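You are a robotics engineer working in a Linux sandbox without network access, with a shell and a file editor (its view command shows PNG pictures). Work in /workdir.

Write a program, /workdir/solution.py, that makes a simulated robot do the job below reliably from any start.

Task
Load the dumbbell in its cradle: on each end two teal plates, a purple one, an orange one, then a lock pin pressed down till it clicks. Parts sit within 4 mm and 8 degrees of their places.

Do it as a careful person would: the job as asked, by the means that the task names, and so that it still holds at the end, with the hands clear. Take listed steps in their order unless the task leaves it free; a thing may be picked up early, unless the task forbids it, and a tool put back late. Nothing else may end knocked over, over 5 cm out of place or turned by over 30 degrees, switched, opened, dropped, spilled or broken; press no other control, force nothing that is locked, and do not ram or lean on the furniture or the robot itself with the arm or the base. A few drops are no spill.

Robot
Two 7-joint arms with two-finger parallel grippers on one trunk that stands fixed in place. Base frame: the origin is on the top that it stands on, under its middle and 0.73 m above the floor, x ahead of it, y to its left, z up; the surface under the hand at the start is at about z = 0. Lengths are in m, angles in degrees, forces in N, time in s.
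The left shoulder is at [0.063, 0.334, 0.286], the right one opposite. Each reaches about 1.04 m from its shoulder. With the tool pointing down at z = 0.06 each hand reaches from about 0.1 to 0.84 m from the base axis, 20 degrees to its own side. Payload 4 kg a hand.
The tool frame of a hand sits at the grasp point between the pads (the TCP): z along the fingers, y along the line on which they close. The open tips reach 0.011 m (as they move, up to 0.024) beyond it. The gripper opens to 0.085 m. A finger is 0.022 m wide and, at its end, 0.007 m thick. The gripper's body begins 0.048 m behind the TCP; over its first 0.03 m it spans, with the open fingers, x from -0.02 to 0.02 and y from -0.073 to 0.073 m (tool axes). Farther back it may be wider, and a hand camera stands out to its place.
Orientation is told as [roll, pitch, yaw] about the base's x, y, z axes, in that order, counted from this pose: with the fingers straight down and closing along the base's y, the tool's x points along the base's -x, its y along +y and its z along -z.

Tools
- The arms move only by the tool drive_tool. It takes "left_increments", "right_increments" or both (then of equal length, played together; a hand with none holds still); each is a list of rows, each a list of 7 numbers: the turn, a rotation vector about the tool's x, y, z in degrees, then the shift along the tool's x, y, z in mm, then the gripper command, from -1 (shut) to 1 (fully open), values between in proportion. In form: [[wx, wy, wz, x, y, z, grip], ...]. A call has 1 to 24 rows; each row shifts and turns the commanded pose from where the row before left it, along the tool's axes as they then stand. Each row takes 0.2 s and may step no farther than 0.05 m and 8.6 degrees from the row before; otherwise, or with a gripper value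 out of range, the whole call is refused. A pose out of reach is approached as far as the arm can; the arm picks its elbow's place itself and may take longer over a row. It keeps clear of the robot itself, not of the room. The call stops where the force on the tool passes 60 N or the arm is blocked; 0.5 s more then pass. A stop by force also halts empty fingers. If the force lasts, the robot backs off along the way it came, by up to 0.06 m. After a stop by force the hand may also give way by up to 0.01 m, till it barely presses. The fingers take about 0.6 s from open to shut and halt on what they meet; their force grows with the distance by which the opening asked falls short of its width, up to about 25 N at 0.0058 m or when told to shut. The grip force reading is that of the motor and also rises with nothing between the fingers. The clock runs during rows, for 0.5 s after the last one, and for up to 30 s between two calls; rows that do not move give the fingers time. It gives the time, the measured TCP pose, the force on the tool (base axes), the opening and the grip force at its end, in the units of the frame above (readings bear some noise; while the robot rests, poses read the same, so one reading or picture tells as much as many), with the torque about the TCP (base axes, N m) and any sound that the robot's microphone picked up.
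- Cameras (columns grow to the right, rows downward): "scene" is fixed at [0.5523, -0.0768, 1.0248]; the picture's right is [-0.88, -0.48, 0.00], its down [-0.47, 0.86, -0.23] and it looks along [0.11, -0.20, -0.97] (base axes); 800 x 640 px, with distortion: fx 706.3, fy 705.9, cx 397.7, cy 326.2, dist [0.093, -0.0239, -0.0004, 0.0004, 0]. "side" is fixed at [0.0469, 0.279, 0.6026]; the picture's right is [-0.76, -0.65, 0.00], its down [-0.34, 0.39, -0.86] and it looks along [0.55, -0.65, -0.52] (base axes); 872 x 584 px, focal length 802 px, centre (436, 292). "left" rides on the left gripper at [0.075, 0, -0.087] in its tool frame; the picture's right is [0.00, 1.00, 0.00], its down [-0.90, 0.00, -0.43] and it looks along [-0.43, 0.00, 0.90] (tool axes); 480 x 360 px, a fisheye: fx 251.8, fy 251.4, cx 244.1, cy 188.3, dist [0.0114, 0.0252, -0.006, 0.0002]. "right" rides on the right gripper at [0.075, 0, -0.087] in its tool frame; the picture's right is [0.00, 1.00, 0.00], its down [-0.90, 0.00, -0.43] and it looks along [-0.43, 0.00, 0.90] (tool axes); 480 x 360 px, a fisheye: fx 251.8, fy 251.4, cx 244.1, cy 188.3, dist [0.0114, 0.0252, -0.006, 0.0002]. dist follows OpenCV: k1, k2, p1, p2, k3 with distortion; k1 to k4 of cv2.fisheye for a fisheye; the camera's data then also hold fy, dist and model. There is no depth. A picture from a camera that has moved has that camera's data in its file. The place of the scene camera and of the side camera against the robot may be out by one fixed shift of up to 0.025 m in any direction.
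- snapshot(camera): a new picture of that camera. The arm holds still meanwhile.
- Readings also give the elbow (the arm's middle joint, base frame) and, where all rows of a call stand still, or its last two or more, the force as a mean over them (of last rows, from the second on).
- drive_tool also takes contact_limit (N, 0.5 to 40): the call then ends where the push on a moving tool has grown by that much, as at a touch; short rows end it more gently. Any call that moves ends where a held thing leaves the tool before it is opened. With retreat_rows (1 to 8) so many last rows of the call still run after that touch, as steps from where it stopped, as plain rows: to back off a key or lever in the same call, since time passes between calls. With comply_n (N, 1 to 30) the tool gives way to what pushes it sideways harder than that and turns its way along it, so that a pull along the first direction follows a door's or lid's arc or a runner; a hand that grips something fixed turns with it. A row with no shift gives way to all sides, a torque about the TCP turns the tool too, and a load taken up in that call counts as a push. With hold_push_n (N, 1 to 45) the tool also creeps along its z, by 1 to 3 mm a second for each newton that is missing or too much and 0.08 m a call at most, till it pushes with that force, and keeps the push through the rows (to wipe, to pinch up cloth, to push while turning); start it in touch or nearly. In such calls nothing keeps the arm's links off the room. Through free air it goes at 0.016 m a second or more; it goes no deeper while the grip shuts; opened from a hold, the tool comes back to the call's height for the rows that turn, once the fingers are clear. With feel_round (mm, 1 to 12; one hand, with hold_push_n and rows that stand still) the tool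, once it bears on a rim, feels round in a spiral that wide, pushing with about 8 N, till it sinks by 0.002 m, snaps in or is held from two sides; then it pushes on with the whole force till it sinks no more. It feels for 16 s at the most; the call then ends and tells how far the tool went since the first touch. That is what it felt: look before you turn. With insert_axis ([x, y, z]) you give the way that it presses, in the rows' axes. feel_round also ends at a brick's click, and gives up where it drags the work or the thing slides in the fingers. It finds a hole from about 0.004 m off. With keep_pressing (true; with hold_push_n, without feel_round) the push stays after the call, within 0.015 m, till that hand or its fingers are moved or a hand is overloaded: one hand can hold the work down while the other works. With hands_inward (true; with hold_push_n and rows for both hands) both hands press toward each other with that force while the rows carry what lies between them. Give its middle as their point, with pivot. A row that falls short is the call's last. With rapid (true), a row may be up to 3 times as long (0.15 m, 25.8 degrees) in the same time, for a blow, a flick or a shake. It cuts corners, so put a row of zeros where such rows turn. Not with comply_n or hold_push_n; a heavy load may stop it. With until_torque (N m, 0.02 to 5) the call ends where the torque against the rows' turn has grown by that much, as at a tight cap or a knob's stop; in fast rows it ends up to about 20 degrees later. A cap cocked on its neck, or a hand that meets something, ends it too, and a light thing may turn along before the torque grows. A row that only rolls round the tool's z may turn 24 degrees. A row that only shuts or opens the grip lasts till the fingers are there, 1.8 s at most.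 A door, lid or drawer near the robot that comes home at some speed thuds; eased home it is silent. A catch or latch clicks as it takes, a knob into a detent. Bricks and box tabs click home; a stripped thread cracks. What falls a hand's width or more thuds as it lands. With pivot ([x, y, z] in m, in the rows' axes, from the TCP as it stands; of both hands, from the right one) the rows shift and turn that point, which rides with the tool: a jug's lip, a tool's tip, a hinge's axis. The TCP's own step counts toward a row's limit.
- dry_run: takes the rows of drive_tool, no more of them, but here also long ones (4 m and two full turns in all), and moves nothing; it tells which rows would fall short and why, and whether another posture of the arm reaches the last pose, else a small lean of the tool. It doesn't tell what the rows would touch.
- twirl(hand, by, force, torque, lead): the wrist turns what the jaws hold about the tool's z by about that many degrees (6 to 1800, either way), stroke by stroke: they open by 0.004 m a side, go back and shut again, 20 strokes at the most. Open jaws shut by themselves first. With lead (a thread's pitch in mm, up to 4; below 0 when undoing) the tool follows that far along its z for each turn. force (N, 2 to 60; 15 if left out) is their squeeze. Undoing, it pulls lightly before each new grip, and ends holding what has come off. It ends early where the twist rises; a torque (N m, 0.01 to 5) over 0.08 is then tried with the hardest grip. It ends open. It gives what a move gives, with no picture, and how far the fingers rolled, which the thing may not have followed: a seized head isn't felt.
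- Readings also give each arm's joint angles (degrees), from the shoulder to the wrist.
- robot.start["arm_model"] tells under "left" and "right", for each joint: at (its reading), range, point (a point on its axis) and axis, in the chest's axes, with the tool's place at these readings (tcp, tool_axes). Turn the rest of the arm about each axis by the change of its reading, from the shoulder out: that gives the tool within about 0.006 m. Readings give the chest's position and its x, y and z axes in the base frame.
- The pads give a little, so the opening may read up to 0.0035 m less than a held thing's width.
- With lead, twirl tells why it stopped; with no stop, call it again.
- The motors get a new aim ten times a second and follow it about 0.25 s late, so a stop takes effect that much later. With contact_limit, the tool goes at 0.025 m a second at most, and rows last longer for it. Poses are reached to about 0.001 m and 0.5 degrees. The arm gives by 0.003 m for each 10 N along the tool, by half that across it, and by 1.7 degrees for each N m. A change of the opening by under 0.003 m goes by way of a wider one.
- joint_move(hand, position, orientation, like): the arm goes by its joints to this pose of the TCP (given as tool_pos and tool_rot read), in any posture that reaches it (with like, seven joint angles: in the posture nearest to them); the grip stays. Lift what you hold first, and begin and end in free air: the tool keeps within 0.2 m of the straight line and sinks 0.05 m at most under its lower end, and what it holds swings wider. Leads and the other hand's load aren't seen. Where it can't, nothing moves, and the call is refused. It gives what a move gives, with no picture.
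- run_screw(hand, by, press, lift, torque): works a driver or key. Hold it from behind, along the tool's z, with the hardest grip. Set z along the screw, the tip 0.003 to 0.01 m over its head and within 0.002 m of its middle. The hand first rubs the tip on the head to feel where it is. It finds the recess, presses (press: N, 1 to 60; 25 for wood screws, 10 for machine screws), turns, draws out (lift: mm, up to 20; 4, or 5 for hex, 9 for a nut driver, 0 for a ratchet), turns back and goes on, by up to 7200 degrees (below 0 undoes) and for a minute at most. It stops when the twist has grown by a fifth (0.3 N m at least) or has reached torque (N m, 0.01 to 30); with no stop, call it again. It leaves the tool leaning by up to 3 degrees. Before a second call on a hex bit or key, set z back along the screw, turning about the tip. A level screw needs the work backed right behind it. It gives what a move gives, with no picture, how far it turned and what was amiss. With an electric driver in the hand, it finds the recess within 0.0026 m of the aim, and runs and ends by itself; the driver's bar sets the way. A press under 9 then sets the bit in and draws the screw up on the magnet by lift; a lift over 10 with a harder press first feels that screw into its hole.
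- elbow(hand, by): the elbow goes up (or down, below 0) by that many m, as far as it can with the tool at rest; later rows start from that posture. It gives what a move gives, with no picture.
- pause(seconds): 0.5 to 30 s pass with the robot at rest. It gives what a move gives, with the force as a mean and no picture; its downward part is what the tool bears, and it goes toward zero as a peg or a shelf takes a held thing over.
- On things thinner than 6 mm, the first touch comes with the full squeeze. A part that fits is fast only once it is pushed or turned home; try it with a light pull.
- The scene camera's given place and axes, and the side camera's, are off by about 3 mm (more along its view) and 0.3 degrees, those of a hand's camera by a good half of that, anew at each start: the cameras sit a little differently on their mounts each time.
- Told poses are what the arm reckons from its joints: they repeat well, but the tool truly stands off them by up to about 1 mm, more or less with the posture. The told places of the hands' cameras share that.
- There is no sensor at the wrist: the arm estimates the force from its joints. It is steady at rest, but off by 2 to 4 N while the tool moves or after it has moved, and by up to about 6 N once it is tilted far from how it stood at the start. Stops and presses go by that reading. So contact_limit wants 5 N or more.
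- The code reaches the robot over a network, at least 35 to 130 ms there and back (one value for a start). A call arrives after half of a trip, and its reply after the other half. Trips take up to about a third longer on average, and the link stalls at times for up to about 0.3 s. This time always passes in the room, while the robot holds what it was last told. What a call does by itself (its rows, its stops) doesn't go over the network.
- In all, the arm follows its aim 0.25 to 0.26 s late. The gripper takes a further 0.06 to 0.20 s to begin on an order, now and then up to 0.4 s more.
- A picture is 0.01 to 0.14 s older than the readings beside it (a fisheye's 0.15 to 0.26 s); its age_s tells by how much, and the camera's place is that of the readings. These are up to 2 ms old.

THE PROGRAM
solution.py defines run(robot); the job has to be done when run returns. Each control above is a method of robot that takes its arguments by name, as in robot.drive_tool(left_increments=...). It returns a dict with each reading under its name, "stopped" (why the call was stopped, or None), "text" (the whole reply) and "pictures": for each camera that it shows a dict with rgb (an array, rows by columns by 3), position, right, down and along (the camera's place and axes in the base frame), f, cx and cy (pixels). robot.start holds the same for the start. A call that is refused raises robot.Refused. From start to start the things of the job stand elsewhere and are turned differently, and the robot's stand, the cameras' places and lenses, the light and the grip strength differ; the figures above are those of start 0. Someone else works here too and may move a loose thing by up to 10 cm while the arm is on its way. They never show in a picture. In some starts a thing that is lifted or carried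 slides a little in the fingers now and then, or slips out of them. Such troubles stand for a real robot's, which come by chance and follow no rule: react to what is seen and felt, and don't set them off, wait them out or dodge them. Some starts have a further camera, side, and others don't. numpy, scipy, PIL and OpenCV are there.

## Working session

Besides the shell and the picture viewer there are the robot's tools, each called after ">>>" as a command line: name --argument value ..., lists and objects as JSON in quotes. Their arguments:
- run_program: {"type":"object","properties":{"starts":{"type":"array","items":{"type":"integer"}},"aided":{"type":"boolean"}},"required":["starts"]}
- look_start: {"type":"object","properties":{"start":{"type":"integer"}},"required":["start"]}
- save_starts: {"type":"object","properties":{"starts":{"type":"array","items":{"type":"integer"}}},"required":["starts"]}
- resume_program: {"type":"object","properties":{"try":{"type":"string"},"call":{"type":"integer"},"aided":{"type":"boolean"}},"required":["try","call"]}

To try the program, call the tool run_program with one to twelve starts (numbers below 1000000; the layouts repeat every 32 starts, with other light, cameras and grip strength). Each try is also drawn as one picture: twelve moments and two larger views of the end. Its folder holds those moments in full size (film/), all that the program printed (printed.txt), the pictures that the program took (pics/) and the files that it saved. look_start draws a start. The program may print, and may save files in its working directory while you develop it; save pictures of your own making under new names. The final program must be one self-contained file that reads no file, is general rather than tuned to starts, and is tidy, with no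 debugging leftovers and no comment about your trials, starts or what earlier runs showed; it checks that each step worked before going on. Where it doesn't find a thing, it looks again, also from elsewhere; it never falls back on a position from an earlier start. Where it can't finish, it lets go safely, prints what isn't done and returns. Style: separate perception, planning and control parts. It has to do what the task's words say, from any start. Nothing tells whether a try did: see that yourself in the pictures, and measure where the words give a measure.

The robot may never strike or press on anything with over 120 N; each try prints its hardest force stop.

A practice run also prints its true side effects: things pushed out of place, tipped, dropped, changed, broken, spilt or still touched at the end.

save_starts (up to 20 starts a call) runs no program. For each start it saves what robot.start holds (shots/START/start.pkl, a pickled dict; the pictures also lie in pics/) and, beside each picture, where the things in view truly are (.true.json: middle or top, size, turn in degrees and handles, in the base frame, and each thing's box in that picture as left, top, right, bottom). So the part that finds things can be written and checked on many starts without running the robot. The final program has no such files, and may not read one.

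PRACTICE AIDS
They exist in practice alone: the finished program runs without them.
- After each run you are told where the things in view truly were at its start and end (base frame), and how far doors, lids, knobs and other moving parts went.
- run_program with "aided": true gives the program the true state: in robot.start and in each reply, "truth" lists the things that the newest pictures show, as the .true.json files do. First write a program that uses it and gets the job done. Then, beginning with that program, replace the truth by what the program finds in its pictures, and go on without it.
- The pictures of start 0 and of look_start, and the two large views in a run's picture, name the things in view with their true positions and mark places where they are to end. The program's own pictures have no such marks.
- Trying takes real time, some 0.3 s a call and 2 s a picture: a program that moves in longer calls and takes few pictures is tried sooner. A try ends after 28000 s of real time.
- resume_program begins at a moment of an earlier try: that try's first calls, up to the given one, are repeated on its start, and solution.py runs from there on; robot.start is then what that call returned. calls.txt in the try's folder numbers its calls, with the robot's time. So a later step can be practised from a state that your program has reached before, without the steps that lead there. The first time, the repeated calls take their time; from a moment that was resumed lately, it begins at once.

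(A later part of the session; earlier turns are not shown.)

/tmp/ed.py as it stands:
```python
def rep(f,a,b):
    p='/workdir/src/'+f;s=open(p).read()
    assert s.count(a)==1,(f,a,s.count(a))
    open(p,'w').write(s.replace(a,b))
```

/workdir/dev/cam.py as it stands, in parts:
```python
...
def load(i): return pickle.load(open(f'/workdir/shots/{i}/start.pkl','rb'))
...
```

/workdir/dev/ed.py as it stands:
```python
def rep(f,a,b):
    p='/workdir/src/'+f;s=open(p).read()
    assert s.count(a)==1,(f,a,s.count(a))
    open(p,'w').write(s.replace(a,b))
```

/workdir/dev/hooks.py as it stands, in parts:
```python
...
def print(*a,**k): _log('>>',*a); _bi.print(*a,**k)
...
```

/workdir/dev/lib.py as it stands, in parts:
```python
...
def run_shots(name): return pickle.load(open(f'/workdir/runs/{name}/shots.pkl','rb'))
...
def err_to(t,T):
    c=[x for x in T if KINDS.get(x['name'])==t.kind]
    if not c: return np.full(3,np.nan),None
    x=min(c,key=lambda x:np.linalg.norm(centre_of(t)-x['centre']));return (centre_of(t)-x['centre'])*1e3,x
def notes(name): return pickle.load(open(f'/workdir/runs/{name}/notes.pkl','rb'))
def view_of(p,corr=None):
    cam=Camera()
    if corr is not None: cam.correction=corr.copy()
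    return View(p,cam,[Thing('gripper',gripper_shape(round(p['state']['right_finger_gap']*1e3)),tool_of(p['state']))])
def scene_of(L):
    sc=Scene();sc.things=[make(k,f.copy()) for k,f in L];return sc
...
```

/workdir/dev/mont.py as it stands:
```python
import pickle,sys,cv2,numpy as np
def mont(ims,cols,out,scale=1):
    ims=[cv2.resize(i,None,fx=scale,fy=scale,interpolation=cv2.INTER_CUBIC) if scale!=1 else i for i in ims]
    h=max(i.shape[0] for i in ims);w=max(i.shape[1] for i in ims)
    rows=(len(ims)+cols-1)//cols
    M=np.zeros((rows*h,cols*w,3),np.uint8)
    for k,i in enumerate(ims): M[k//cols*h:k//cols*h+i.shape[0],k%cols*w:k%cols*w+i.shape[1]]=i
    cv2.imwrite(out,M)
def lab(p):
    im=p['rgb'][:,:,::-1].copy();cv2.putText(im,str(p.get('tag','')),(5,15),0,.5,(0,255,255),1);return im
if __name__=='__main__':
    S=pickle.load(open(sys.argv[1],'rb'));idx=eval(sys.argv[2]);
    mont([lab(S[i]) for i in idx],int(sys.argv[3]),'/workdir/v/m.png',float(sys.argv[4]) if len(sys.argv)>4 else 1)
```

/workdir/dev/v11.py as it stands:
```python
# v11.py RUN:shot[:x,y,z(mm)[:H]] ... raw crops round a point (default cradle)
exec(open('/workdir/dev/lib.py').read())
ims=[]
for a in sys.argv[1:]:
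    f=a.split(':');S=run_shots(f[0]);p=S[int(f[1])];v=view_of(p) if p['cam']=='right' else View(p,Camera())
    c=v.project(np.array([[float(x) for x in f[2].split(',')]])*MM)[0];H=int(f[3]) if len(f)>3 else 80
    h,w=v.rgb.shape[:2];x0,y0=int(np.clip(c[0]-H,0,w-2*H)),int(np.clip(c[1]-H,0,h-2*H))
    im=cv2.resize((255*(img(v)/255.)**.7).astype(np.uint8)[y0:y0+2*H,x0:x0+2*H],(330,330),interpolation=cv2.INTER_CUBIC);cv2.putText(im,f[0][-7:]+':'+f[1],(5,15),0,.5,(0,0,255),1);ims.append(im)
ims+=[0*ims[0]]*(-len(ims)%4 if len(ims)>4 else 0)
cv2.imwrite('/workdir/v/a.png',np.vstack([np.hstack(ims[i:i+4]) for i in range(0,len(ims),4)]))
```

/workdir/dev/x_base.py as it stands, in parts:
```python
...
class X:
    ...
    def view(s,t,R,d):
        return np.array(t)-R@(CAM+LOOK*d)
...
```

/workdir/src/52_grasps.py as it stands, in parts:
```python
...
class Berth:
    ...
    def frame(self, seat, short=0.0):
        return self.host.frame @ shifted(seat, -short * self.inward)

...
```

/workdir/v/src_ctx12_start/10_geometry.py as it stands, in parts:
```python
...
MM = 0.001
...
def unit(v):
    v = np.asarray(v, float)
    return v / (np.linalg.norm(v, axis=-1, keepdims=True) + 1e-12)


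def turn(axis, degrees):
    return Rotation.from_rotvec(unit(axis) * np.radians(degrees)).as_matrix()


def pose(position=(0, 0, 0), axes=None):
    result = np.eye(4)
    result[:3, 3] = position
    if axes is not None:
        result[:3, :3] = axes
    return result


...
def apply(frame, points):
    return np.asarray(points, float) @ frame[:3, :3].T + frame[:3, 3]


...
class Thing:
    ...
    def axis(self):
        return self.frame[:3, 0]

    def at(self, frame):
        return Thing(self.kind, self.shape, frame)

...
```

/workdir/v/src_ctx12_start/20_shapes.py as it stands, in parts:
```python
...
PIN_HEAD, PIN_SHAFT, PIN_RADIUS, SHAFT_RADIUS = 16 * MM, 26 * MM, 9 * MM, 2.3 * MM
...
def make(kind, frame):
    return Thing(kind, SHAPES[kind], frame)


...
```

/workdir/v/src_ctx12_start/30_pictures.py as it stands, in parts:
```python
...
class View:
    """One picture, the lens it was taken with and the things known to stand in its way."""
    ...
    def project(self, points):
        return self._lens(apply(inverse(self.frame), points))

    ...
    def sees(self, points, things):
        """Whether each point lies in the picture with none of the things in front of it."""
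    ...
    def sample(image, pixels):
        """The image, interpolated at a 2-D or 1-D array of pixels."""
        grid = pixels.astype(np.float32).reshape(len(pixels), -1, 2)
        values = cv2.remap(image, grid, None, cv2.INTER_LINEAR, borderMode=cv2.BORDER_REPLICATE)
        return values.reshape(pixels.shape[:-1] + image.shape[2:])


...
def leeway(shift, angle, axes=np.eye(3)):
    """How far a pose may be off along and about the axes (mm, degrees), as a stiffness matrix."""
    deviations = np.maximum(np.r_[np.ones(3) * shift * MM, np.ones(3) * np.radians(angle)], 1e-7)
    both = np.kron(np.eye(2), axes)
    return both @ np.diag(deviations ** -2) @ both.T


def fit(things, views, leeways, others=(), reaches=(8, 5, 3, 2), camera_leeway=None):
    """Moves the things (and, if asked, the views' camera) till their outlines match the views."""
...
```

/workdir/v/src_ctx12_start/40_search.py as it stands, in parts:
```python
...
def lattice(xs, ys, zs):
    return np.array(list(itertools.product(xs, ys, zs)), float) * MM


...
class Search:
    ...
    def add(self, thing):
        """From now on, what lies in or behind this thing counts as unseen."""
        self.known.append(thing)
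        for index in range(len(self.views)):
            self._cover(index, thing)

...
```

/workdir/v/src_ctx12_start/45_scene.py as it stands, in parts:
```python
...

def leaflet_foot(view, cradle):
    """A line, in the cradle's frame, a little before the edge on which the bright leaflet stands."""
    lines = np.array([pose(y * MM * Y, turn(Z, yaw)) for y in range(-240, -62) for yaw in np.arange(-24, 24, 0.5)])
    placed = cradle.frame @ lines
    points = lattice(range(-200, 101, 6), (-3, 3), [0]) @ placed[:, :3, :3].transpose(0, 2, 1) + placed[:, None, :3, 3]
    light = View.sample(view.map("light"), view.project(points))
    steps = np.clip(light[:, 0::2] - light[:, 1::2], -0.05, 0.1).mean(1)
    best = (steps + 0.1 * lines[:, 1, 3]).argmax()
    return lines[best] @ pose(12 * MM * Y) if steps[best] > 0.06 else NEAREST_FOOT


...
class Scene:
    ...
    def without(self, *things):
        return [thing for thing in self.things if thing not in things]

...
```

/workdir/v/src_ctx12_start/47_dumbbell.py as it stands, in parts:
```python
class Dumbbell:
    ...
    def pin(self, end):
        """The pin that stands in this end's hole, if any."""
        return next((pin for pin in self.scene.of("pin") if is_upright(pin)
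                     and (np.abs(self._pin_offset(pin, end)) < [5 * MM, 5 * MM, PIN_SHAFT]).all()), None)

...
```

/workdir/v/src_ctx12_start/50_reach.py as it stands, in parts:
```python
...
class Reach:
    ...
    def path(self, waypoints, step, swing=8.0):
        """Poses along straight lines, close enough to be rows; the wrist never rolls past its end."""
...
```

```bash
cd /workdir; export OMP_NUM_THREADS=1 OPENBLAS_NUM_THREADS=1; R=021_start17; python3 dev/v11.py $R:2:615,-387,22:40 $R:3:615,-387,22:40 $R:4:615,-387,22:40 $R:12:615,-387,22:60 $R:13:615,-387,52:60 $R:15:737,-380,9:60 $R:64:737,-380,9:60 $R:65:737,-380,40:60 $R:66:633,-278,95:60 $R:67:635,-281,50:60 $R:68:635,-281,50:60 $R:70:434,-415,125:60; cat src/20_shapes.py | sed -n 1,75p
```

```text
# ======================================================================================
# The shapes of the kit and of the gripper (sizes in mm, named lengths in m)
# ======================================================================================

ENDS = {-1: "near", 1: "far"}
LOADING_ORDER = ("teal", "teal", "purple", "orange")
PLATE_RADIUS = {"teal": 44.3 * MM, "purple": 34.6 * MM, "orange": 27.6 * MM}
PLATE_THICKNESS = {"teal": 11.5 * MM, "purple": 9.9 * MM, "orange": 8.2 * MM}
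BORE_RADIUS = 11 * MM
PLATE_SAG = 1 * MM                              # a plate's middle under the axis of its sleeve
SEAT_HEIGHT = 59 * MM                           # the bar's axis over the bench, in the cradle
COLLAR_FACE, PIN_HOLE, BAR_END = 54 * MM, 105.5 * MM, 123 * MM      # from the bar's middle
SLEEVE_RADIUS, HANDLE_RADIUS, COLLAR_RADIUS, BAR_BLOCK = 10 * MM, 13 * MM, 20 * MM, 28 * MM
PIN_HEAD, PIN_SHAFT, PIN_RADIUS, SHAFT_RADIUS = 16 * MM, 26 * MM, 9 * MM, 2.3 * MM
PIN_RISES = (0, 5 * MM, 17 * MM)                # a pin that is home, on its catch, on the rim of a loose plate
RACK_FLOOR, RACK_BLOCK = 10 * MM, 24 * MM
RACK_SLOTS = (-90, -45, 0, 45)
RACK_HOLE = np.array([90, 0, 38]) * MM
BACKDROP_SLOPE = 0.65


def plate_place(index):
    """How far from the bar's middle the middle of this plate belongs."""
    thicknesses = [PLATE_THICKNESS[colour] for colour in LOADING_ORDER[:index + 1]]
    return COLLAR_FACE + sum(thicknesses) - thicknesses[-1] / 2


def pin_mouth(end):
    """Where a pin enters this end of the bar, in the bar's frame."""
    return np.array([end * PIN_HOLE, 0, SLEEVE_RADIUS])


def mirrored(values, side):
    return [side * value for value in values]


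def plate_shape(colour):
    radius, half, bevel = PLATE_RADIUS[colour] / MM, PLATE_THICKNESS[colour] / MM / 2, 2
    return Shape([lathe([(-half, radius - bevel), (bevel - half, radius),
                         (half - bevel, radius), (half, radius - bevel)], colour)], bore=BORE_RADIUS)


def bar_shape():
    """x runs along the bar; z points out of the faces marked TOP."""
    key = [(-14, 14), (14, 14), (14, -6), (6, -14), (-6, -14), (-14, -6)]
    solids, spots = [lathe([(-32, 13), (32, 13)], "black", 24)], []
    for side in (-1, 1):
        solids += [prism(mirrored((32, 50), side), key, "steel"),
                   lathe([(side * 50, 20), (side * COLLAR_FACE / MM, 20)], "steel", 32),
                   lathe([(side * 54, 10), (side * 120, 10), (side * 122.5, 7.5)], "steel", 24)]
        spots += [Spot((side * PIN_HOLE / MM, 0, up * 9.8), up * Z, 2.9, "hole") for up in (-1, 1)]
    return Shape(solids, spots)


def pin_shape():
    """The origin is the middle of the head; x points to the tip."""
    half, tip = PIN_HEAD / MM / 2, (PIN_HEAD / 2 + PIN_SHAFT) / MM
    return Shape([lathe([(-half, 7.4), (1.4 - half, 8.9), (half, 8.9)], "red", 24),
                  lathe([(half, 2.3), (tip - 2.5, 2.3), (tip, 1.2)], "steel", 12)])


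def notched_post(xs, half_width, floor, seat, top, material):
    """Two cheeks and a sill round the notch that takes one of the bar's blocks."""
    solids = [box(xs, (-half_width, half_width), (floor, seat - 14), material)]
    for side in (-1, 1):
        cheek = [(6.5, seat - 14), (15.5, seat - 5), (half_width, seat - 5), (half_width, seat - 14)]
        horn = [(15.5, seat - 5), (15.5, top - 3), (18, top), (half_width, top), (half_width, seat - 5)]
        solids += [prism(xs, [(side * y, z) for y, z in part], material) for part in (cheek, horn)]
    return solids


def cradle_shape():
    solids = [box((-99, 99), (-54, 54), (0, 12), "black")]
    for side in (-1, 1):
        solids.append(box(mirrored((99, 121), side), (-11.5, 11.5), (0, 4), "black"))
```

View /workdir/v/a.png

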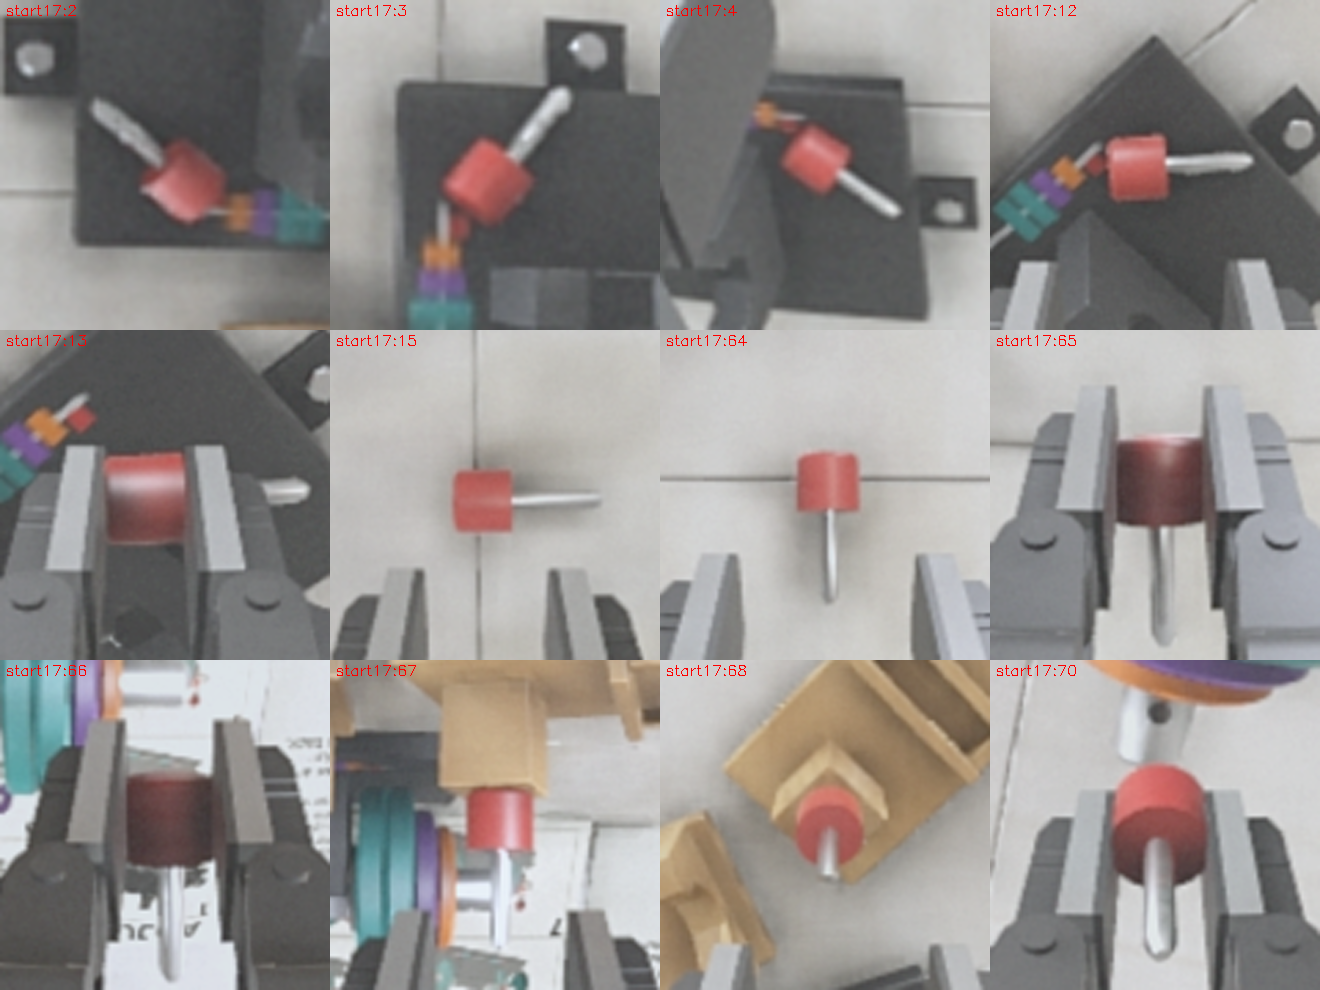

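```bash
cd /workdir; cat src/30_pictures.py
```

```text
# ======================================================================================
# Perception, part 1: pictures, colours and fitting shapes to their outlines
# ======================================================================================

# Material: hue angle in the chroma plane, its tolerance (degrees) and the typical chroma.
HUES = {"teal": (180, 34, 0.11), "purple": (-67, 30, 0.12), "red": (2, 13, 0.25),
        "orange": (28, 11, 0.24), "wood": (46, 16, 0.11), "warm": (35, 22, 0.18)}
MIXTURES = {"plate": ("teal", "purple", "orange"), "rack": ("wood", "plate")}


class Camera:
    """The correction to a camera's told place, shared by all its pictures."""

    def __init__(self):
        self.correction = np.eye(4)


class View:
    """One picture, the lens it was taken with and the things known to stand in its way."""

    def __init__(self, picture, camera, blockers=()):
        self.camera, self.blockers = camera, list(blockers)
        axes = np.column_stack([picture["right"], picture["down"], picture["along"]])
        self.told = pose(picture["position"], Rotation.from_matrix(axes).as_matrix())
        self.focal = np.array([picture["f"], picture.get("fy", picture["f"])])
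        self.centre = np.array([picture["cx"], picture["cy"]])
        self.fisheye = picture.get("model") == "fisheye"
        self.distortion = np.asarray(picture.get("dist", np.zeros(5)), float)
        self.rgb = self._balanced(np.asarray(picture["rgb"], np.float32))
        self._maps = {}

    @staticmethod
    def _balanced(rgb):
        """The picture scaled so that the bench top is a neutral 1."""
        pixels = rgb[::3, ::3].reshape(-1, 3)
        value = pixels.max(1)
        pale = (value - pixels.min(1) < 0.25 * value) & (value > np.percentile(value, 55)) & (value < 250)
        return rgb / (np.median(pixels[pale], axis=0) if pale.sum() > 100 else np.float32(190))

    @property
    def frame(self):
        return self.told @ self.camera.correction

    @property
    def eye(self):
        return self.frame[:3, 3]

    def _lens(self, local):
        x, y, z = np.moveaxis(local, -1, 0)
        k = self.distortion
        if self.fisheye:
            radius = np.hypot(x, y) + 1e-12
            angle = np.minimum(np.arctan2(radius, z), 1.6)
            gain = angle * np.polyval([*k[3::-1], 1], angle ** 2) / radius
            a, b = x * gain, y * gain
        else:
            z = np.maximum(z, 0.5 * np.hypot(x, y) + 1e-6)
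            a, b = x / z, y / z
            r2 = a * a + b * b
            gain = np.polyval([k[4], k[1], k[0], 1], r2)
            a, b = (a * gain + 2 * k[2] * a * b + k[3] * (r2 + 2 * a * a),
                    b * gain + 2 * k[3] * a * b + k[2] * (r2 + 2 * b * b))
        return np.stack([a, b], -1) * self.focal + self.centre

    def project(self, points):
        return self._lens(apply(inverse(self.frame), points))

    def rays(self, pixels):
        """Unit directions, in the base frame, of what these pixels show."""
        pixels = np.asarray(pixels, float)
        flat = (pixels - self.centre) / self.focal
        for _ in range(8):
            radius = np.linalg.norm(flat, axis=-1, keepdims=True) + 1e-12
            if self.fisheye:
                local = np.concatenate([flat * np.sin(radius) / radius, np.cos(radius)], -1)
            else:
                local = np.concatenate([flat, np.ones_like(radius)], -1)
            flat = flat + (pixels - self._lens(local)) / self.focal
        return unit(local) @ self.frame[:3, :3].T

    def on_level(self, pixels, height):
        rays = self.rays(pixels)
        return self.eye + rays * (height - self.eye[2]) / np.minimum(rays[..., 2:], -1e-3)

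    def covers(self, pixels, margin=4):
        size = np.array(self.rgb.shape[1::-1])
        inside = ((pixels > margin) & (pixels < size - 1 - margin)).all(-1)
        if self.fisheye:
            inside &= np.linalg.norm(pixels - self.centre, axis=-1) < 1.05 * self.focal[0]
        return inside

    def sees(self, points, things):
        """Whether each point lies in the picture with none of the things in front of it."""
        depth = np.linalg.norm(points - self.eye, axis=1)
        rays = unit(points - self.eye)
        seen = self.covers(self.project(points))
        for thing in things:
            seen &= thing.cast(self.eye, rays)[0] > depth - 1.5 * MM
        return seen

    def map(self, material):
        """How much each pixel looks like the material, from 0 to 1."""
        if material in MIXTURES:
            return np.max([self.map(part) for part in MIXTURES[material]], axis=0)
        if material not in self._maps:
            red, green, blue = np.moveaxis(cv2.GaussianBlur(self.rgb, (0, 0), 0.6), -1, 0)
            total = red + green + blue + 0.05
            a, b = (red - green) / total, (green - blue) / total
            chroma = np.hypot(a, b)
            if material in HUES:
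                hue, tolerance, typical = HUES[material]
                off = wrapped(np.degrees(np.arctan2(b, a)) - hue) / tolerance
                floor = 0.45 if material == "orange" else 0.2
                score = np.clip((chroma / typical - floor) / (0.9 - floor), 0, 1) * np.exp(-off ** 4)
            elif material == "light":
                score = np.log(total)
            elif material == "edge":
                slope = np.hypot(*np.gradient(cv2.GaussianBlur(total / 3, (0, 0), 0.8)))
                score = cv2.GaussianBlur(np.clip((slope - 0.008) / 0.04, 0, 1), (0, 0), 1.0)
            else:
                neutral = np.clip((0.09 - chroma) / 0.04, 0, 1)
                level = (0.6 - total / 3) / 0.3 if material == "black" else (total / 3 - 0.4) / 0.3
                score = np.clip(level, 0, 1) * neutral
            self._maps[material] = score.astype(np.float32)
        return self._maps[material]

    @staticmethod
    def sample(image, pixels):
        """The image, interpolated at a 2-D or 1-D array of pixels."""
        grid = pixels.astype(np.float32).reshape(len(pixels), -1, 2)
        values = cv2.remap(image, grid, None, cv2.INTER_LINEAR, borderMode=cv2.BORDER_REPLICATE)
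        return values.reshape(pixels.shape[:-1] + image.shape[2:])


class Outline:
    """The stretches of a thing's outline that a view should show, and where it does show them.

    Reach and errors are in pixels; in a close view, in as many as span a millimetre.
    """

    STEP = 0.5

    def __init__(self, thing, view, others, reach):
        self.thing, self.view = thing, view
        self.zoom = max(1.0, MM * view.focal[0] / np.linalg.norm(thing.position - view.eye))
        self._predict(others)
        self.trust = np.select([self.materials == "steel", self.materials == "hole"], [0.4, 2.0], 1.0)
        self.found = np.zeros(len(self.local), bool)
        self.targets = self.pixels.copy()
        for material in set(self.materials):
            self._search(np.flatnonzero(self.materials == material), material, round(reach * self.zoom))

    def _predict(self, others):
        thing, view = self.thing, self.view
        eye = apply(inverse(thing.frame), view.eye)
        pixel = np.linalg.norm(eye) / view.focal[0]
        local, outward, materials, on_spot = [], [], [], []
        for part in (*thing.shape.solids, *thing.shape.spots):
            if part.material:
                points, directions = part.outline(eye, 3 * pixel)
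                local.append(points)
                outward.append(directions)
                materials += [part.material] * len(points)
                on_spot += [isinstance(part, Spot)] * len(points)
        local, outward = np.vstack(local), np.vstack(outward) @ thing.frame[:3, :3].T
        materials, on_spot = np.array(materials, str), np.array(on_spot, bool)
        points = apply(thing.frame, local)
        others = [other for other in (*others, *view.blockers) if other is not thing]
        things = [thing, *others]
        beside = points + 2.5 * pixel * outward
        keep = view.sees(points + 0.3 * pixel * outward, [thing])
        keep &= view.sees(beside, others) & view.sees(points - 1.5 * pixel * outward, others)
        casts = [other.cast(view.eye, unit(beside - view.eye)) for other in things]
        depths, behind = np.array([c[0] for c in casts]), np.array([c[1] for c in casts])
        nearest = behind[depths.argmin(0), np.arange(len(points))]
        keep &= on_spot | np.isinf(depths.min(0)) | ((nearest != materials) & (nearest != ""))
        # Its highlights are like wood, so orange needs its narrow range of hues only in front of wood.
        materials = np.where((materials == "orange") & ~np.isin(nearest, ("wood", "red")), "warm", materials)
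        self.local, self.materials = local[keep], materials[keep]
        points, outward = points[keep], outward[keep]
        self.pixels = view.project(points)
        along = view.project(points + 1e-4 * np.cross(outward, unit(points - view.eye))) - self.pixels
        normals = unit(np.column_stack([along[:, 1], -along[:, 0]]))
        side = ((view.project(points + 1e-4 * outward) - self.pixels) * normals).sum(1)
        self.normals = normals * np.sign(side)[:, None]

    def _search(self, chosen, material, reach):
        """Looks along each normal for the step from the material to what lies behind it."""
        offsets = np.arange(-reach - 3, reach + 3.01, self.STEP)
        lines = self.pixels[chosen, None] + offsets[:, None] * self.normals[chosen, None]
        colour = View.sample(self.view.rgb, lines)
        kernel = np.array([1, 1, 1, 1, 0, -1, -1, -1, -1]) / 4
        contrast = ndimage.correlate1d(colour, kernel, axis=1, mode="nearest")
        if material == "steel":
            score = np.minimum(np.abs(contrast).mean(-1) / 0.25, 1.5)
        elif material == "hole":
            score = np.minimum(-contrast.mean(-1) / 0.3, 1.5)
        else:
            likeness = View.sample(self.view.map(material), lines)
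            score = ndimage.correlate1d(likeness, kernel, axis=1, mode="nearest")
            score = score * (0.75 + np.minimum(np.abs(contrast).mean(-1), 0.25))
        rated = np.where(np.abs(offsets) <= reach, score * np.exp(-0.4 * (offsets / reach) ** 2), -1)
        rows, best = np.arange(len(chosen)), rated.argmax(1)
        peak = (score[rows, best] >= score[rows, best - 1]) & (score[rows, best] >= score[rows, best + 1])
        self.found[chosen] = (score[rows, best] > 0.25) & (peak | (np.abs(offsets[best]) < reach - 1))
        window = best[:, None] + np.arange(-3, 4)
        slope = colour[rows[:, None], window - 1] - colour[rows[:, None], window + 1]
        weight = np.maximum((slope * contrast[rows, best][:, None]).sum(-1), 0) ** 2 + 1e-12
        offset = (weight * offsets[window]).sum(1) / weight.sum(1)
        self.targets[chosen] += offset[:, None] * self.normals[chosen]

    def errors(self):
        """How far outside the predicted outline each edge was found."""
        points = apply(self.thing.frame, self.local)
        return ((self.targets - self.view.project(points)) * self.normals).sum(1) / self.zoom

    def gradients(self):
        """How the outline moves with a twist of the thing, and with one of the camera."""
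        points = apply(self.thing.frame, self.local)
        pixels = self.view.project(points)
        pull = np.column_stack([((self.view.project(points + 1e-5 * axis) - pixels) * self.normals).sum(1)
                                for axis in np.eye(3)]) / 1e-5 / self.zoom
        own, seen = pull @ self.thing.frame[:3, :3], pull @ self.view.frame[:3, :3]
        in_camera = apply(inverse(self.view.frame), points)
        return (np.hstack([own, np.cross(self.local, own)]),
                -np.hstack([seen, np.cross(in_camera, seen)]))


def leeway(shift, angle, axes=np.eye(3)):
    """How far a pose may be off along and about the axes (mm, degrees), as a stiffness matrix."""
    deviations = np.maximum(np.r_[np.ones(3) * shift * MM, np.ones(3) * np.radians(angle)], 1e-7)
    both = np.kron(np.eye(2), axes)
    return both @ np.diag(deviations ** -2) @ both.T


def fit(things, views, leeways, others=(), reaches=(8, 5, 3, 2), camera_leeway=None):
    """Moves the things (and, if asked, the views' camera) till their outlines match the views."""
    camera = views[0].camera
    anchors, camera_anchor = [thing.frame.copy() for thing in things], camera.correction.copy()
    own_axes = [np.kron(np.eye(2), anchor[:3, :3]) for anchor in anchors]
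    stiffness = linalg.block_diag(*(axes.T @ allowed @ axes for axes, allowed in zip(own_axes, leeways)),
                                  leeway(0, 0) if camera_leeway is None else camera_leeway)
    for index, thing in enumerate(things):
        if thing.kind == "pin" or thing.kind in PLATE_RADIUS:       # its spin does not show
            stiffness[6 * index + 3, 6 * index + 3] += 1e14
    for reach in reaches:
        outlines = [(index, Outline(thing, view, (*things, *others), reach))
                    for index, thing in enumerate(things) for view in views]
        outlines = [(index, outline) for index, outline in outlines if outline.found.any()]
        for scale in (reach, reach / 2.5, max(reach / 5, 0.5)):
            drift = np.concatenate([*(pose_twist(inverse(a) @ t.frame) for a, t in zip(anchors, things)),
                                    pose_twist(inverse(camera_anchor) @ camera.correction)])
            normal, right = stiffness.copy(), -stiffness @ drift
            for index, outline in outlines:
                errors = outline.errors()
                weights = outline.found * outline.trust / (1 + (errors / scale) ** 2) ** 2
                jacobian = np.hstack(outline.gradients())
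                slots = np.r_[6 * index:6 * index + 6, len(right) - 6:len(right)]
                normal[np.ix_(slots, slots)] += jacobian.T @ (jacobian * weights[:, None])
                right[slots] += jacobian.T @ (weights * errors)
            step = np.linalg.solve(normal, right).reshape(-1, 6)
            for thing, twist in zip(things, step):
                thing.frame = thing.frame @ twist_pose(twist)
            if camera_leeway is not None:
                camera.correction = camera.correction @ twist_pose(step[-1])


def agreement(thing, views, others=()):
    """The share of the thing's outline that the views show in its place, and that outline's length."""
    outlines = [Outline(thing, view, others, 3) for view in views]
    length = sum(outline.trust.sum() for outline in outlines)
    shown = sum(outline.trust[outline.found & (np.abs(outline.errors()) < 1.3)].sum() for outline in outlines)
    return shown / max(length, 1), length
```

```bash
cd /workdir; export OMP_NUM_THREADS=1 OPENBLAS_NUM_THREADS=1; ls runs | tr '\n' ' '; cat > dev/mk_pins.py <<'E'
# collects (view(s), things, pin index, right?) from aided runs
exec(open('/workdir/dev/lib.py').read())
out=[]
for d in sorted(glob.glob('/workdir/runs/0*')):
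    r=os.path.basename(d)
    if int(r[:3])<13 or not os.path.exists(d+'/notes.pkl'): continue
    try: S=run_shots(r);N=notes(r)
    except Exception: continue
    sv=[n for n in N if n[0]=='survey']; svk={n[1] for n in sv}
    seen=set()
    for n in N:
        if n[0]=='survey': idx=[i for i,(k,f) in enumerate(n[2]) if k=='pin'];ks=list(range(n[1]-n[4],n[1]))
        elif n[0]=='confirm' and n[2][n[4]][0]=='pin' and n[1] not in svk: idx=[n[4]];ks=[n[1]-1]
        else: continue
        T=S[ks[-1]].get('truth')
        if not T: continue
        for i in idx:
            p=make('pin',n[2][i][1]);key=(n[0],tuple(np.round(p.position*200)),round(p.axis[2]),ks[0] if n[0]=='confirm' else 0)
            if key in seen: continue
            seen.add(key)
            e,x=err_to(p,T)
            if x is None: continue
            e2,_=err_to(make('pin',p.frame@pose([0,0,0],turn(Z,180))),T)
            out.append(dict(run=r,kind=n[0],ks=ks,things=n[2],corr=n[3],i=i,e=np.linalg.norm(e),e2=np.linalg.norm(e2),pics=[{a:b for a,b in S[k].items() if a!='truth'} for k in ks]))
print(len(out));pickle.dump(out,open('/workdir/v/pins.pkl','wb'))
E
time python3 dev/mk_pins.py; ls -la v/pins.pkl; df -h /workdir | tail -1; free -g | head -2
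```

```text
003_start0 004_start0 005_start0 005_start7 006_start22 007_start22 008_start0 008_start14 008_start16 008_start17 008_start18 008_start2 008_start23 008_start3 008_start31 008_start5 008_start8 008_start9 009_start14 009_start15 009_start19 009_start23 009_start31 009_start4 009_start8 009_start9 010_start11 010_start22 011_start11 011_start22 012_start0 012_start11 012_start22 013_start1 013_start12 013_start2 013_start3 013_start4 013_start5 013_start6 013_start7 013_start9 014_start10 014_start13 014_start14 014_start15 014_start16 014_start17 014_start19 014_start22 014_start23 014_start3 014_start5 014_start8 015_start17 015_start18 015_start20 015_start21 015_start24 015_start25 015_start26 015_start27 015_start28 015_start3 015_start31 015_start8 016_start20 017_start17 017_start18 017_start21 017_start24 017_start25 017_start26 017_start27 017_start28 017_start29 017_start3 017_start31 017_start8 018_start32 018_start40 018_start41 018_start46 018_start49 018_start50 018_start51 018_start53 018_start57 018_start61 018_start62 018_start63 020_start1 020_start10 020_start12 020_start13 020_start15 020_start16 020_start19 020_start2 020_start24 020_start26 020_start4 020_start6 021_start1 021_start10 021_start12 021_start13 021_start16 021_start17 021_start18 021_start2 021_start29 021_start4 021_start5 021_start8 1021
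-rw-r--r-- 1 agent agent 952217322 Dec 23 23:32 v/pins.pkl
/dev/vda        252G  8.5G   73G  11% /
               total        used        free      shared  buff/cache   available
Mem:               3           0           1           0           1           3
real	0m9.849s
user	0m3.968s
sys	0m4.568s
```

```bash
cd /workdir; export OMP_NUM_THREADS=1 OPENBLAS_NUM_THREADS=1; sed -i "s/,pics=\[.*for k in ks\]))/))/" dev/mk_pins.py; python3 dev/mk_pins.py; ls -la v/pins.pkl
cat > dev/t_shaft.py <<'E'
exec(open('/workdir/dev/lib.py').read())
if 'shaft_contrast' not in globals():
  def shaft_contrast(pin, views, others):
    points = apply(pin.frame, lattice(range(11, 32, 2), [0], [0]))
    total = 0.0
    for view in views:
        across = np.cross(pin.axis, unit(view.eye - pin.position))
        strips = points[:, None] + np.array([-5, 5, -1.5, 0, 1.5])[:, None] * MM * unit(across)
        colours = View.sample(view.rgb, view.project(strips))
        steps = np.abs(np.log(colours[:, 2:, None].sum(-1) + 0.05) - np.log(colours[:, None, :2].sum(-1) + 0.05))
        grey = np.ptp(colours[:, 2:].mean(1), axis=1) < 0.2 * colours[:, 2:].mean((1, 2))
        seen = view.sees(points + 2.5*MM*unit(view.eye-points), [pin, *others, *view.blockers])
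        total += (seen * grey * np.minimum(steps.min(2).max(1), 0.25)).mean() / 0.25
    return total
D=pickle.load(open('/workdir/v/pins.pkl','rb'));cur=None;R=[]
for d in D:
    if d['run']!=cur: cur=d['run'];S=run_shots(cur)
    sc=scene_of(d['things']);p=sc.things[d['i']];V=[view_of(S[k],d['corr']) for k in d['ks'] if S[k]['cam']=='right']
    if not V: continue
    o=sc.without(p)
    if d['kind']=='confirm': fit([p],V,[leeway(3,4)],o)
    q=p.at(p.frame@pose([0,0,0],turn(Z,180)))
    a,b=shaft_contrast(p,V,o),shaft_contrast(q,V,o)
    R.append((d['run'],d['kind'],d['ks'][-1],len(V),round(p.axis[2],1),round(d['e']),round(d['e2']),round(a,2),round(b,2),np.round(p.position*1e3).astype(int).tolist()))
pickle.dump(R,open('/workdir/v/shaft.pkl','wb'))
good=[r for r in R if r[5]<8];bad=[r for r in R if r[6]<8]
print(len(R),len(good),len(bad))
print('flipped ones');[print(r) for r in bad]
print('good ones, worst');[print(r) for r in sorted(good,key=lambda r:r[7]-r[8])[:25]]
ly=[r for r in good if abs(r[4])<.6]
for k in('survey','confirm'): print(k,'lying own',np.percentile([r[7]/r[3] for r in ly if r[1]==k],[0,5,25,50]).round(2),'flip',np.percentile([r[8]/r[3] for r in ly if r[1]==k],[50,75,95,100]).round(2))
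E
time python3 dev/t_shaft.py
```

```text
1021
-rw-r--r-- 1 agent agent 2511604 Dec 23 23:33 v/pins.pkl
1021 984 20
flipped ones
('015_start17', 'survey', 6, 6, np.float64(-0.1), 25, 2, np.float32(1.29), np.float32(4.64), [611, -384, 21])
('015_start17', 'confirm', 11, 1, np.float64(-0.1), 25, 2, np.float32(0.09), np.float32(1.0), [611, -384, 22])
('015_start17', 'confirm', 12, 1, np.float64(-0.1), 26, 2, np.float32(0.0), np.float32(0.36), [611, -384, 50])
('015_start17', 'confirm', 13, 1, np.float64(0.0), 25, 2, np.float32(0.03), np.float32(0.27), [740, -376, 47])
('015_start17', 'confirm', 14, 1, np.float64(-0.0), 24, 3, np.float32(0.07), np.float32(0.77), [737, -375, 9])
('017_start29', 'survey', 78, 6, np.float64(0.0), 26, 2, np.float32(0.44), np.float32(4.64), [583, -368, 20])
('020_start10', 'survey', 6, 6, np.float64(-0.0), 26, 2, np.float32(1.45), np.float32(3.06), [451, -373, 21])
('021_start17', 'survey', 6, 6, np.float64(-0.1), 25, 2, np.float32(1.44), np.float32(4.64), [611, -384, 22])
('021_start17', 'confirm', 12, 1, np.float64(-0.1), 25, 2, np.float32(0.0), np.float32(1.0), [611, -383, 22])
('021_start17', 'confirm', 13, 1, np.float64(-0.1), 26, 1, np.float32(0.0), np.float32(0.36), [612, -384, 51])
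('021_start17', 'confirm', 14, 1, np.float64(0.0), 26, 1, np.float32(0.02), np.float32(0.27), [739, -376, 46])
('021_start17', 'confirm', 15, 1, np.float64(-0.0), 25, 3, np.float32(0.05), np.float32(0.95), [737, -376, 9])
('021_start17', 'confirm', 64, 1, np.float64(0.0), 25, 1, np.float32(0.03), np.float32(0.97), [737, -375, 8])
('021_start17', 'confirm', 65, 1, np.float64(-0.1), 27, 2, np.float32(0.06), np.float32(1.0), [738, -377, 37])
('021_start17', 'confirm', 66, 1, np.float64(-1.0), 27, 3, np.float32(0.2), np.float32(0.95), [634, -280, 93])
('021_start17', 'confirm', 67, 1, np.float64(-1.0), 26, 5, np.float32(0.0), np.float32(0.9), [636, -285, 46])
('021_start17', 'confirm', 68, 1, np.float64(-1.0), 26, 5, np.float32(0.0), np.float32(0.06), [635, -283, 45])
('021_start17', 'confirm', 69, 1, np.float64(-1.0), 26, 2, np.float32(0.0), np.float32(1.0), [635, -282, 77])
('021_start17', 'confirm', 70, 1, np.float64(-1.0), 27, 1, np.float32(0.0), np.float32(1.0), [433, -416, 123])
('021_start17', 'survey', 77, 6, np.float64(-1.0), 26, 4, np.float32(0.0), np.float32(0.69), [433, -416, 77])
good ones, worst
('021_start17', 'survey', 148, 6, np.float64(-1.0), 2, 28, np.float32(0.0), np.float32(0.75), [433, -415, 79])
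('018_start63', 'survey', 201, 6, np.float64(-1.0), 1, 27, np.float32(0.0), np.float32(0.72), [533, -515, 78])
('017_start27', 'confirm', 10, 1, np.float64(-1.0), 1, 25, np.float32(0.0), np.float32(0.7), [682, -467, 65])
('018_start51', 'confirm', 36, 1, np.float64(-1.0), 2, 26, np.float32(0.0), np.float32(0.69), [468, -196, 46])
('015_start27', 'confirm', 8, 1, np.float64(-1.0), 0, 26, np.float32(0.0), np.float32(0.63), [682, -466, 64])
('018_start41', 'confirm', 142, 1, np.float64(-1.0), 2, 26, np.float32(0.0), np.float32(0.63), [424, -252, 46])
('018_start41', 'survey', 122, 6, np.float64(0.0), 1, 26, np.float32(2.06), np.float32(2.66), [651, -423, 9])
('013_start12', 'confirm', 51, 1, np.float64(-1.0), 1, 26, np.float32(0.0), np.float32(0.57), [408, -232, 46])
('017_start17', 'confirm', 101, 1, np.float64(-1.0), 2, 25, np.float32(0.0), np.float32(0.55), [437, -244, 76])
('021_start8', 'survey', 6, 6, np.float64(-1.0), 1, 26, np.float32(0.07), np.float32(0.62), [640, -252, 34])
('018_start63', 'confirm', 112, 1, np.float64(-1.0), 0, 26, np.float32(0.0), np.float32(0.51), [517, -337, 45])
('018_start61', 'confirm', 91, 1, np.float64(-1.0), 1, 26, np.float32(0.0), np.float32(0.5), [407, -213, 46])
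('015_start21', 'confirm', 8, 1, np.float64(-1.0), 2, 25, np.float32(0.0), np.float32(0.46), [678, -414, 64])
('017_start8', 'survey', 18, 6, np.float64(-1.0), 1, 26, np.float32(0.0), np.float32(0.43), [573, -195, 46])
('018_start40', 'survey', 6, 6, np.float64(-1.0), 3, 26, np.float32(0.13), np.float32(0.56), [640, -247, 34])
('017_start8', 'survey', 6, 6, np.float64(-1.0), 1, 26, np.float32(0.08), np.float32(0.5), [639, -252, 34])
('018_start46', 'survey', 115, 6, np.float64(-1.0), 1, 26, np.float32(0.0), np.float32(0.42), [433, -414, 77])
('018_start41', 'survey', 149, 6, np.float64(-1.0), 0, 26, np.float32(0.0), np.float32(0.41), [424, -251, 46])
('021_start29', 'confirm', 10, 1, np.float64(-1.0), 1, 26, np.float32(0.0), np.float32(0.41), [651, -364, 64])
('015_start25', 'confirm', 11, 1, np.float64(0.0), 1, 26, np.float32(0.41), np.float32(0.81), [339, -375, 46])
('015_start8', 'survey', 6, 6, np.float64(-1.0), 1, 26, np.float32(0.1), np.float32(0.5), [639, -251, 34])
('016_start20', 'confirm', 10, 1, np.float64(-1.0), 0, 26, np.float32(0.0), np.float32(0.4), [417, -289, 46])
('016_start20', 'survey', 28, 6, np.float64(-1.0), 1, 26, np.float32(0.0), np.float32(0.4), [417, -287, 46])
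('017_start27', 'confirm', 59, 1, np.float64(-1.0), 1, 25, np.float32(0.0), np.float32(0.4), [422, -327, 76])
('018_start46', 'confirm', 94, 1, np.float64(-1.0), 1, 26, np.float32(0.0), np.float32(0.4), [406, -215, 46])
survey lying own [0.14 0.2  0.44 0.59] flip [0.12 0.17 0.28 0.44]
confirm lying own [0.   0.   0.27 0.71] flip [0.09 0.13 0.27 0.81]
real	1m7.291s
user	1m5.767s
sys	0m1.110s
```

```bash
cd /workdir; export OMP_NUM_THREADS=1 OPENBLAS_NUM_THREADS=1; python3 - <<'E'
exec(open('/workdir/dev/ed.py').read())
rep('45_scene.py','''def leaflet_foot(view, cradle):''','''def shaft_contrast(pin, views, others):
    """From 0 to 1: how well the views show a grey strip that runs from the pin's head and ends at its tip."""
    points, total = apply(pin.frame, lattice((*range(11, 32, 2), 39, 42, 45), [0], [0])), 0.0
    for view in views:
        towards = unit(view.eye - pin.position)
        strips = points[:, None] + np.outer((-5, 5, -1.5, 0, 1.5), MM * unit(np.cross(pin.axis, towards)))
        colours = View.sample(view.rgb, view.project(strips))
        light = np.log(colours.sum(-1) + 0.05)
        ridge = np.maximum(light[:, 2:].max(1) - light[:, :2].max(1), light[:, :2].min(1) - light[:, 2:].min(1))
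        middle = colours[:, 2:].mean(1)
        strip = np.clip(ridge / 0.25, 0, 1) * (np.ptp(middle, axis=1) < 0.2 * middle.mean(1))
        strip *= view.sees(points + SHAFT_RADIUS * towards, [pin, *others, *view.blockers])
        total += max(strip[:-3].mean() - strip[-3:].mean() / 2, 0)
    return total / len(views)


def leaflet_foot(view, cradle):''')
E
sed -i 's/round(a,2),round(b,2)/round(float(a),2),round(float(b),2)/; s/round(p.axis\[2\],1)/round(float(p.axis[2]),1)/; s/r\[7\]\/r\[3\]/r[7]/; s/r\[8\]\/r\[3\]/r[8]/' dev/t_shaft.py
cat >> dev/t_shaft.py <<'E'
print('good surveys');[print(r) for r in sorted([g for g in good if g[1]=='survey'],key=lambda r:r[7]-r[8])[:6]]
print('others');[print(r) for r in R if r[5]>=8 and r[6]>=8]
E
sed -i 's/\[:25\]/[:12]/' dev/t_shaft.py; time python3 dev/t_shaft.py
```

```text
1021 984 20
flipped ones
('015_start17', 'survey', 6, 6, -0.1, 25, 2, 0.15, 0.6, [611, -384, 21])
('015_start17', 'confirm', 11, 1, -0.1, 25, 2, 0.09, 0.68, [611, -384, 22])
('015_start17', 'confirm', 12, 1, -0.1, 26, 2, 0.0, 0.32, [611, -384, 50])
('015_start17', 'confirm', 13, 1, 0.0, 25, 2, 0.02, 0.26, [740, -376, 47])
('015_start17', 'confirm', 14, 1, -0.0, 24, 3, 0.02, 0.76, [737, -375, 9])
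('017_start29', 'survey', 78, 6, 0.0, 26, 2, 0.0, 0.69, [583, -368, 20])
('020_start10', 'survey', 6, 6, -0.0, 26, 2, 0.17, 0.36, [451, -373, 21])
('021_start17', 'survey', 6, 6, -0.1, 25, 2, 0.15, 0.55, [611, -384, 22])
('021_start17', 'confirm', 12, 1, -0.1, 25, 2, 0.0, 0.71, [611, -383, 22])
('021_start17', 'confirm', 13, 1, -0.1, 26, 1, 0.0, 0.34, [612, -384, 51])
('021_start17', 'confirm', 14, 1, 0.0, 26, 1, 0.01, 0.27, [739, -376, 46])
('021_start17', 'confirm', 15, 1, -0.0, 25, 3, 0.01, 0.94, [737, -376, 9])
('021_start17', 'confirm', 64, 1, 0.0, 25, 1, 0.02, 0.95, [737, -375, 8])
('021_start17', 'confirm', 65, 1, -0.1, 27, 2, 0.04, 0.99, [738, -377, 37])
('021_start17', 'confirm', 66, 1, -1.0, 27, 3, 0.0, 0.76, [634, -280, 93])
('021_start17', 'confirm', 67, 1, -1.0, 26, 5, 0.0, 0.54, [636, -285, 46])
('021_start17', 'confirm', 68, 1, -1.0, 26, 5, 0.0, 0.02, [635, -283, 45])
('021_start17', 'confirm', 69, 1, -1.0, 26, 2, 0.0, 0.05, [635, -282, 77])
('021_start17', 'confirm', 70, 1, -1.0, 27, 1, 0.0, 0.35, [433, -416, 123])
('021_start17', 'survey', 77, 6, -1.0, 26, 4, 0.0, 0.07, [433, -416, 77])
good ones, worst
('013_start12', 'confirm', 51, 1, -1.0, 1, 26, 0.0, 0.38, [408, -232, 46])
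('018_start63', 'confirm', 112, 1, -1.0, 0, 26, 0.0, 0.31, [517, -337, 45])
('014_start16', 'confirm', 53, 1, -1.0, 1, 26, 0.0, 0.28, [416, -199, 47])
('018_start41', 'confirm', 142, 1, -1.0, 2, 26, 0.0, 0.27, [424, -252, 46])
('015_start25', 'confirm', 12, 1, 0.0, 3, 25, 0.2, 0.44, [340, -372, 8])
('016_start20', 'confirm', 10, 1, -1.0, 0, 26, 0.0, 0.18, [417, -289, 46])
('017_start3', 'confirm', 72, 1, -1.0, 2, 25, 0.0, 0.16, [704, -335, 63])
('018_start61', 'confirm', 91, 1, -1.0, 1, 26, 0.0, 0.16, [407, -213, 46])
('021_start29', 'confirm', 10, 1, -1.0, 1, 26, 0.0, 0.16, [651, -364, 64])
('018_start51', 'confirm', 36, 1, -1.0, 2, 26, 0.0, 0.15, [468, -196, 46])
('014_start16', 'confirm', 55, 1, -1.0, 1, 26, 0.0, 0.13, [642, -416, 123])
('018_start57', 'confirm', 56, 1, -1.0, 1, 26, 0.0, 0.13, [432, -207, 92])
survey lying own [0.13 0.17 0.37 0.52] flip [0.03 0.06 0.12 0.15]
confirm lying own [0.   0.   0.25 0.67] flip [0.03 0.06 0.1  0.44]
good surveys
('021_start17', 'survey', 148, 6, -1.0, 2, 28, 0.0, 0.05, [433, -415, 79])
('017_start8', 'survey', 18, 6, -1.0, 1, 26, 0.0, 0.04, [573, -195, 46])
('014_start19', 'survey', 62, 6, -1.0, 1, 25, 0.0, 0.02, [648, -415, 76])
('014_start23', 'survey', 62, 6, -1.0, 1, 26, 0.0, 0.02, [433, -466, 77])
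('016_start20', 'survey', 28, 6, -1.0, 1, 26, 0.0, 0.02, [417, -287, 46])
('017_start28', 'survey', 73, 6, -1.0, 0, 26, 0.0, 0.02, [694, -465, 77])
others
('014_start17', 'survey', 50, 6, -0.5, 189, 164, 0.0, 0.0, [347, -518, 23])
('017_start17', 'confirm', 74, 1, -0.0, 226, 207, 0.03, 0.01, [655, -330, 9])
('018_start51', 'survey', 152, 6, -0.7, 39, 64, 0.0, 0.0, [440, -209, 74])
('018_start51', 'confirm', 153, 1, -0.7, 39, 64, 0.06, 0.02, [441, -213, 74])
('018_start51', 'survey', 267, 6, -0.8, 29, 55, 0.0, 0.0, [446, -205, 68])
('018_start51', 'survey', 304, 6, -0.4, 20, 39, 0.0, 0.0, [455, -199, 57])
('018_start53', 'survey', 232, 6, 0.9, 39, 13, 0.0, 0.0, [440, -278, 57])
('018_start62', 'survey', 133, 6, 0.0, 18, 19, 0.01, 0.0, [307, -267, 11])
('018_start62', 'confirm', 134, 1, 0.0, 18, 19, 0.0, 0.0, [308, -266, 10])
('021_start17', 'confirm', 71, 1, -1.0, 15, 12, 0.0, 0.0, [438, -416, 87])
('021_start17', 'confirm', 105, 1, -1.0, 29, 55, 0.0, 0.0, [438, -240, 71])
('021_start17', 'survey', 116, 5, 1.0, 35, 16, 0.0, 0.0, [450, -249, 52])
('021_start17', 'confirm', 122, 1, 1.0, 166, 171, 0.0, 0.0, [451, -247, 51])
('021_start17', 'survey', 128, 6, -1.0, 14, 40, 0.0, 0.0, [425, -413, 90])
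('021_start17', 'confirm', 129, 1, -1.0, 14, 40, 0.0, 0.0, [425, -413, 90])
('021_start17', 'survey', 135, 6, -1.0, 13, 39, 0.0, 0.0, [431, -415, 90])
('021_start17', 'confirm', 136, 1, -1.0, 13, 39, 0.0, 0.0, [428, -417, 87])
real	1m8.064s
user	1m5.807s
sys	0m1.545s
```

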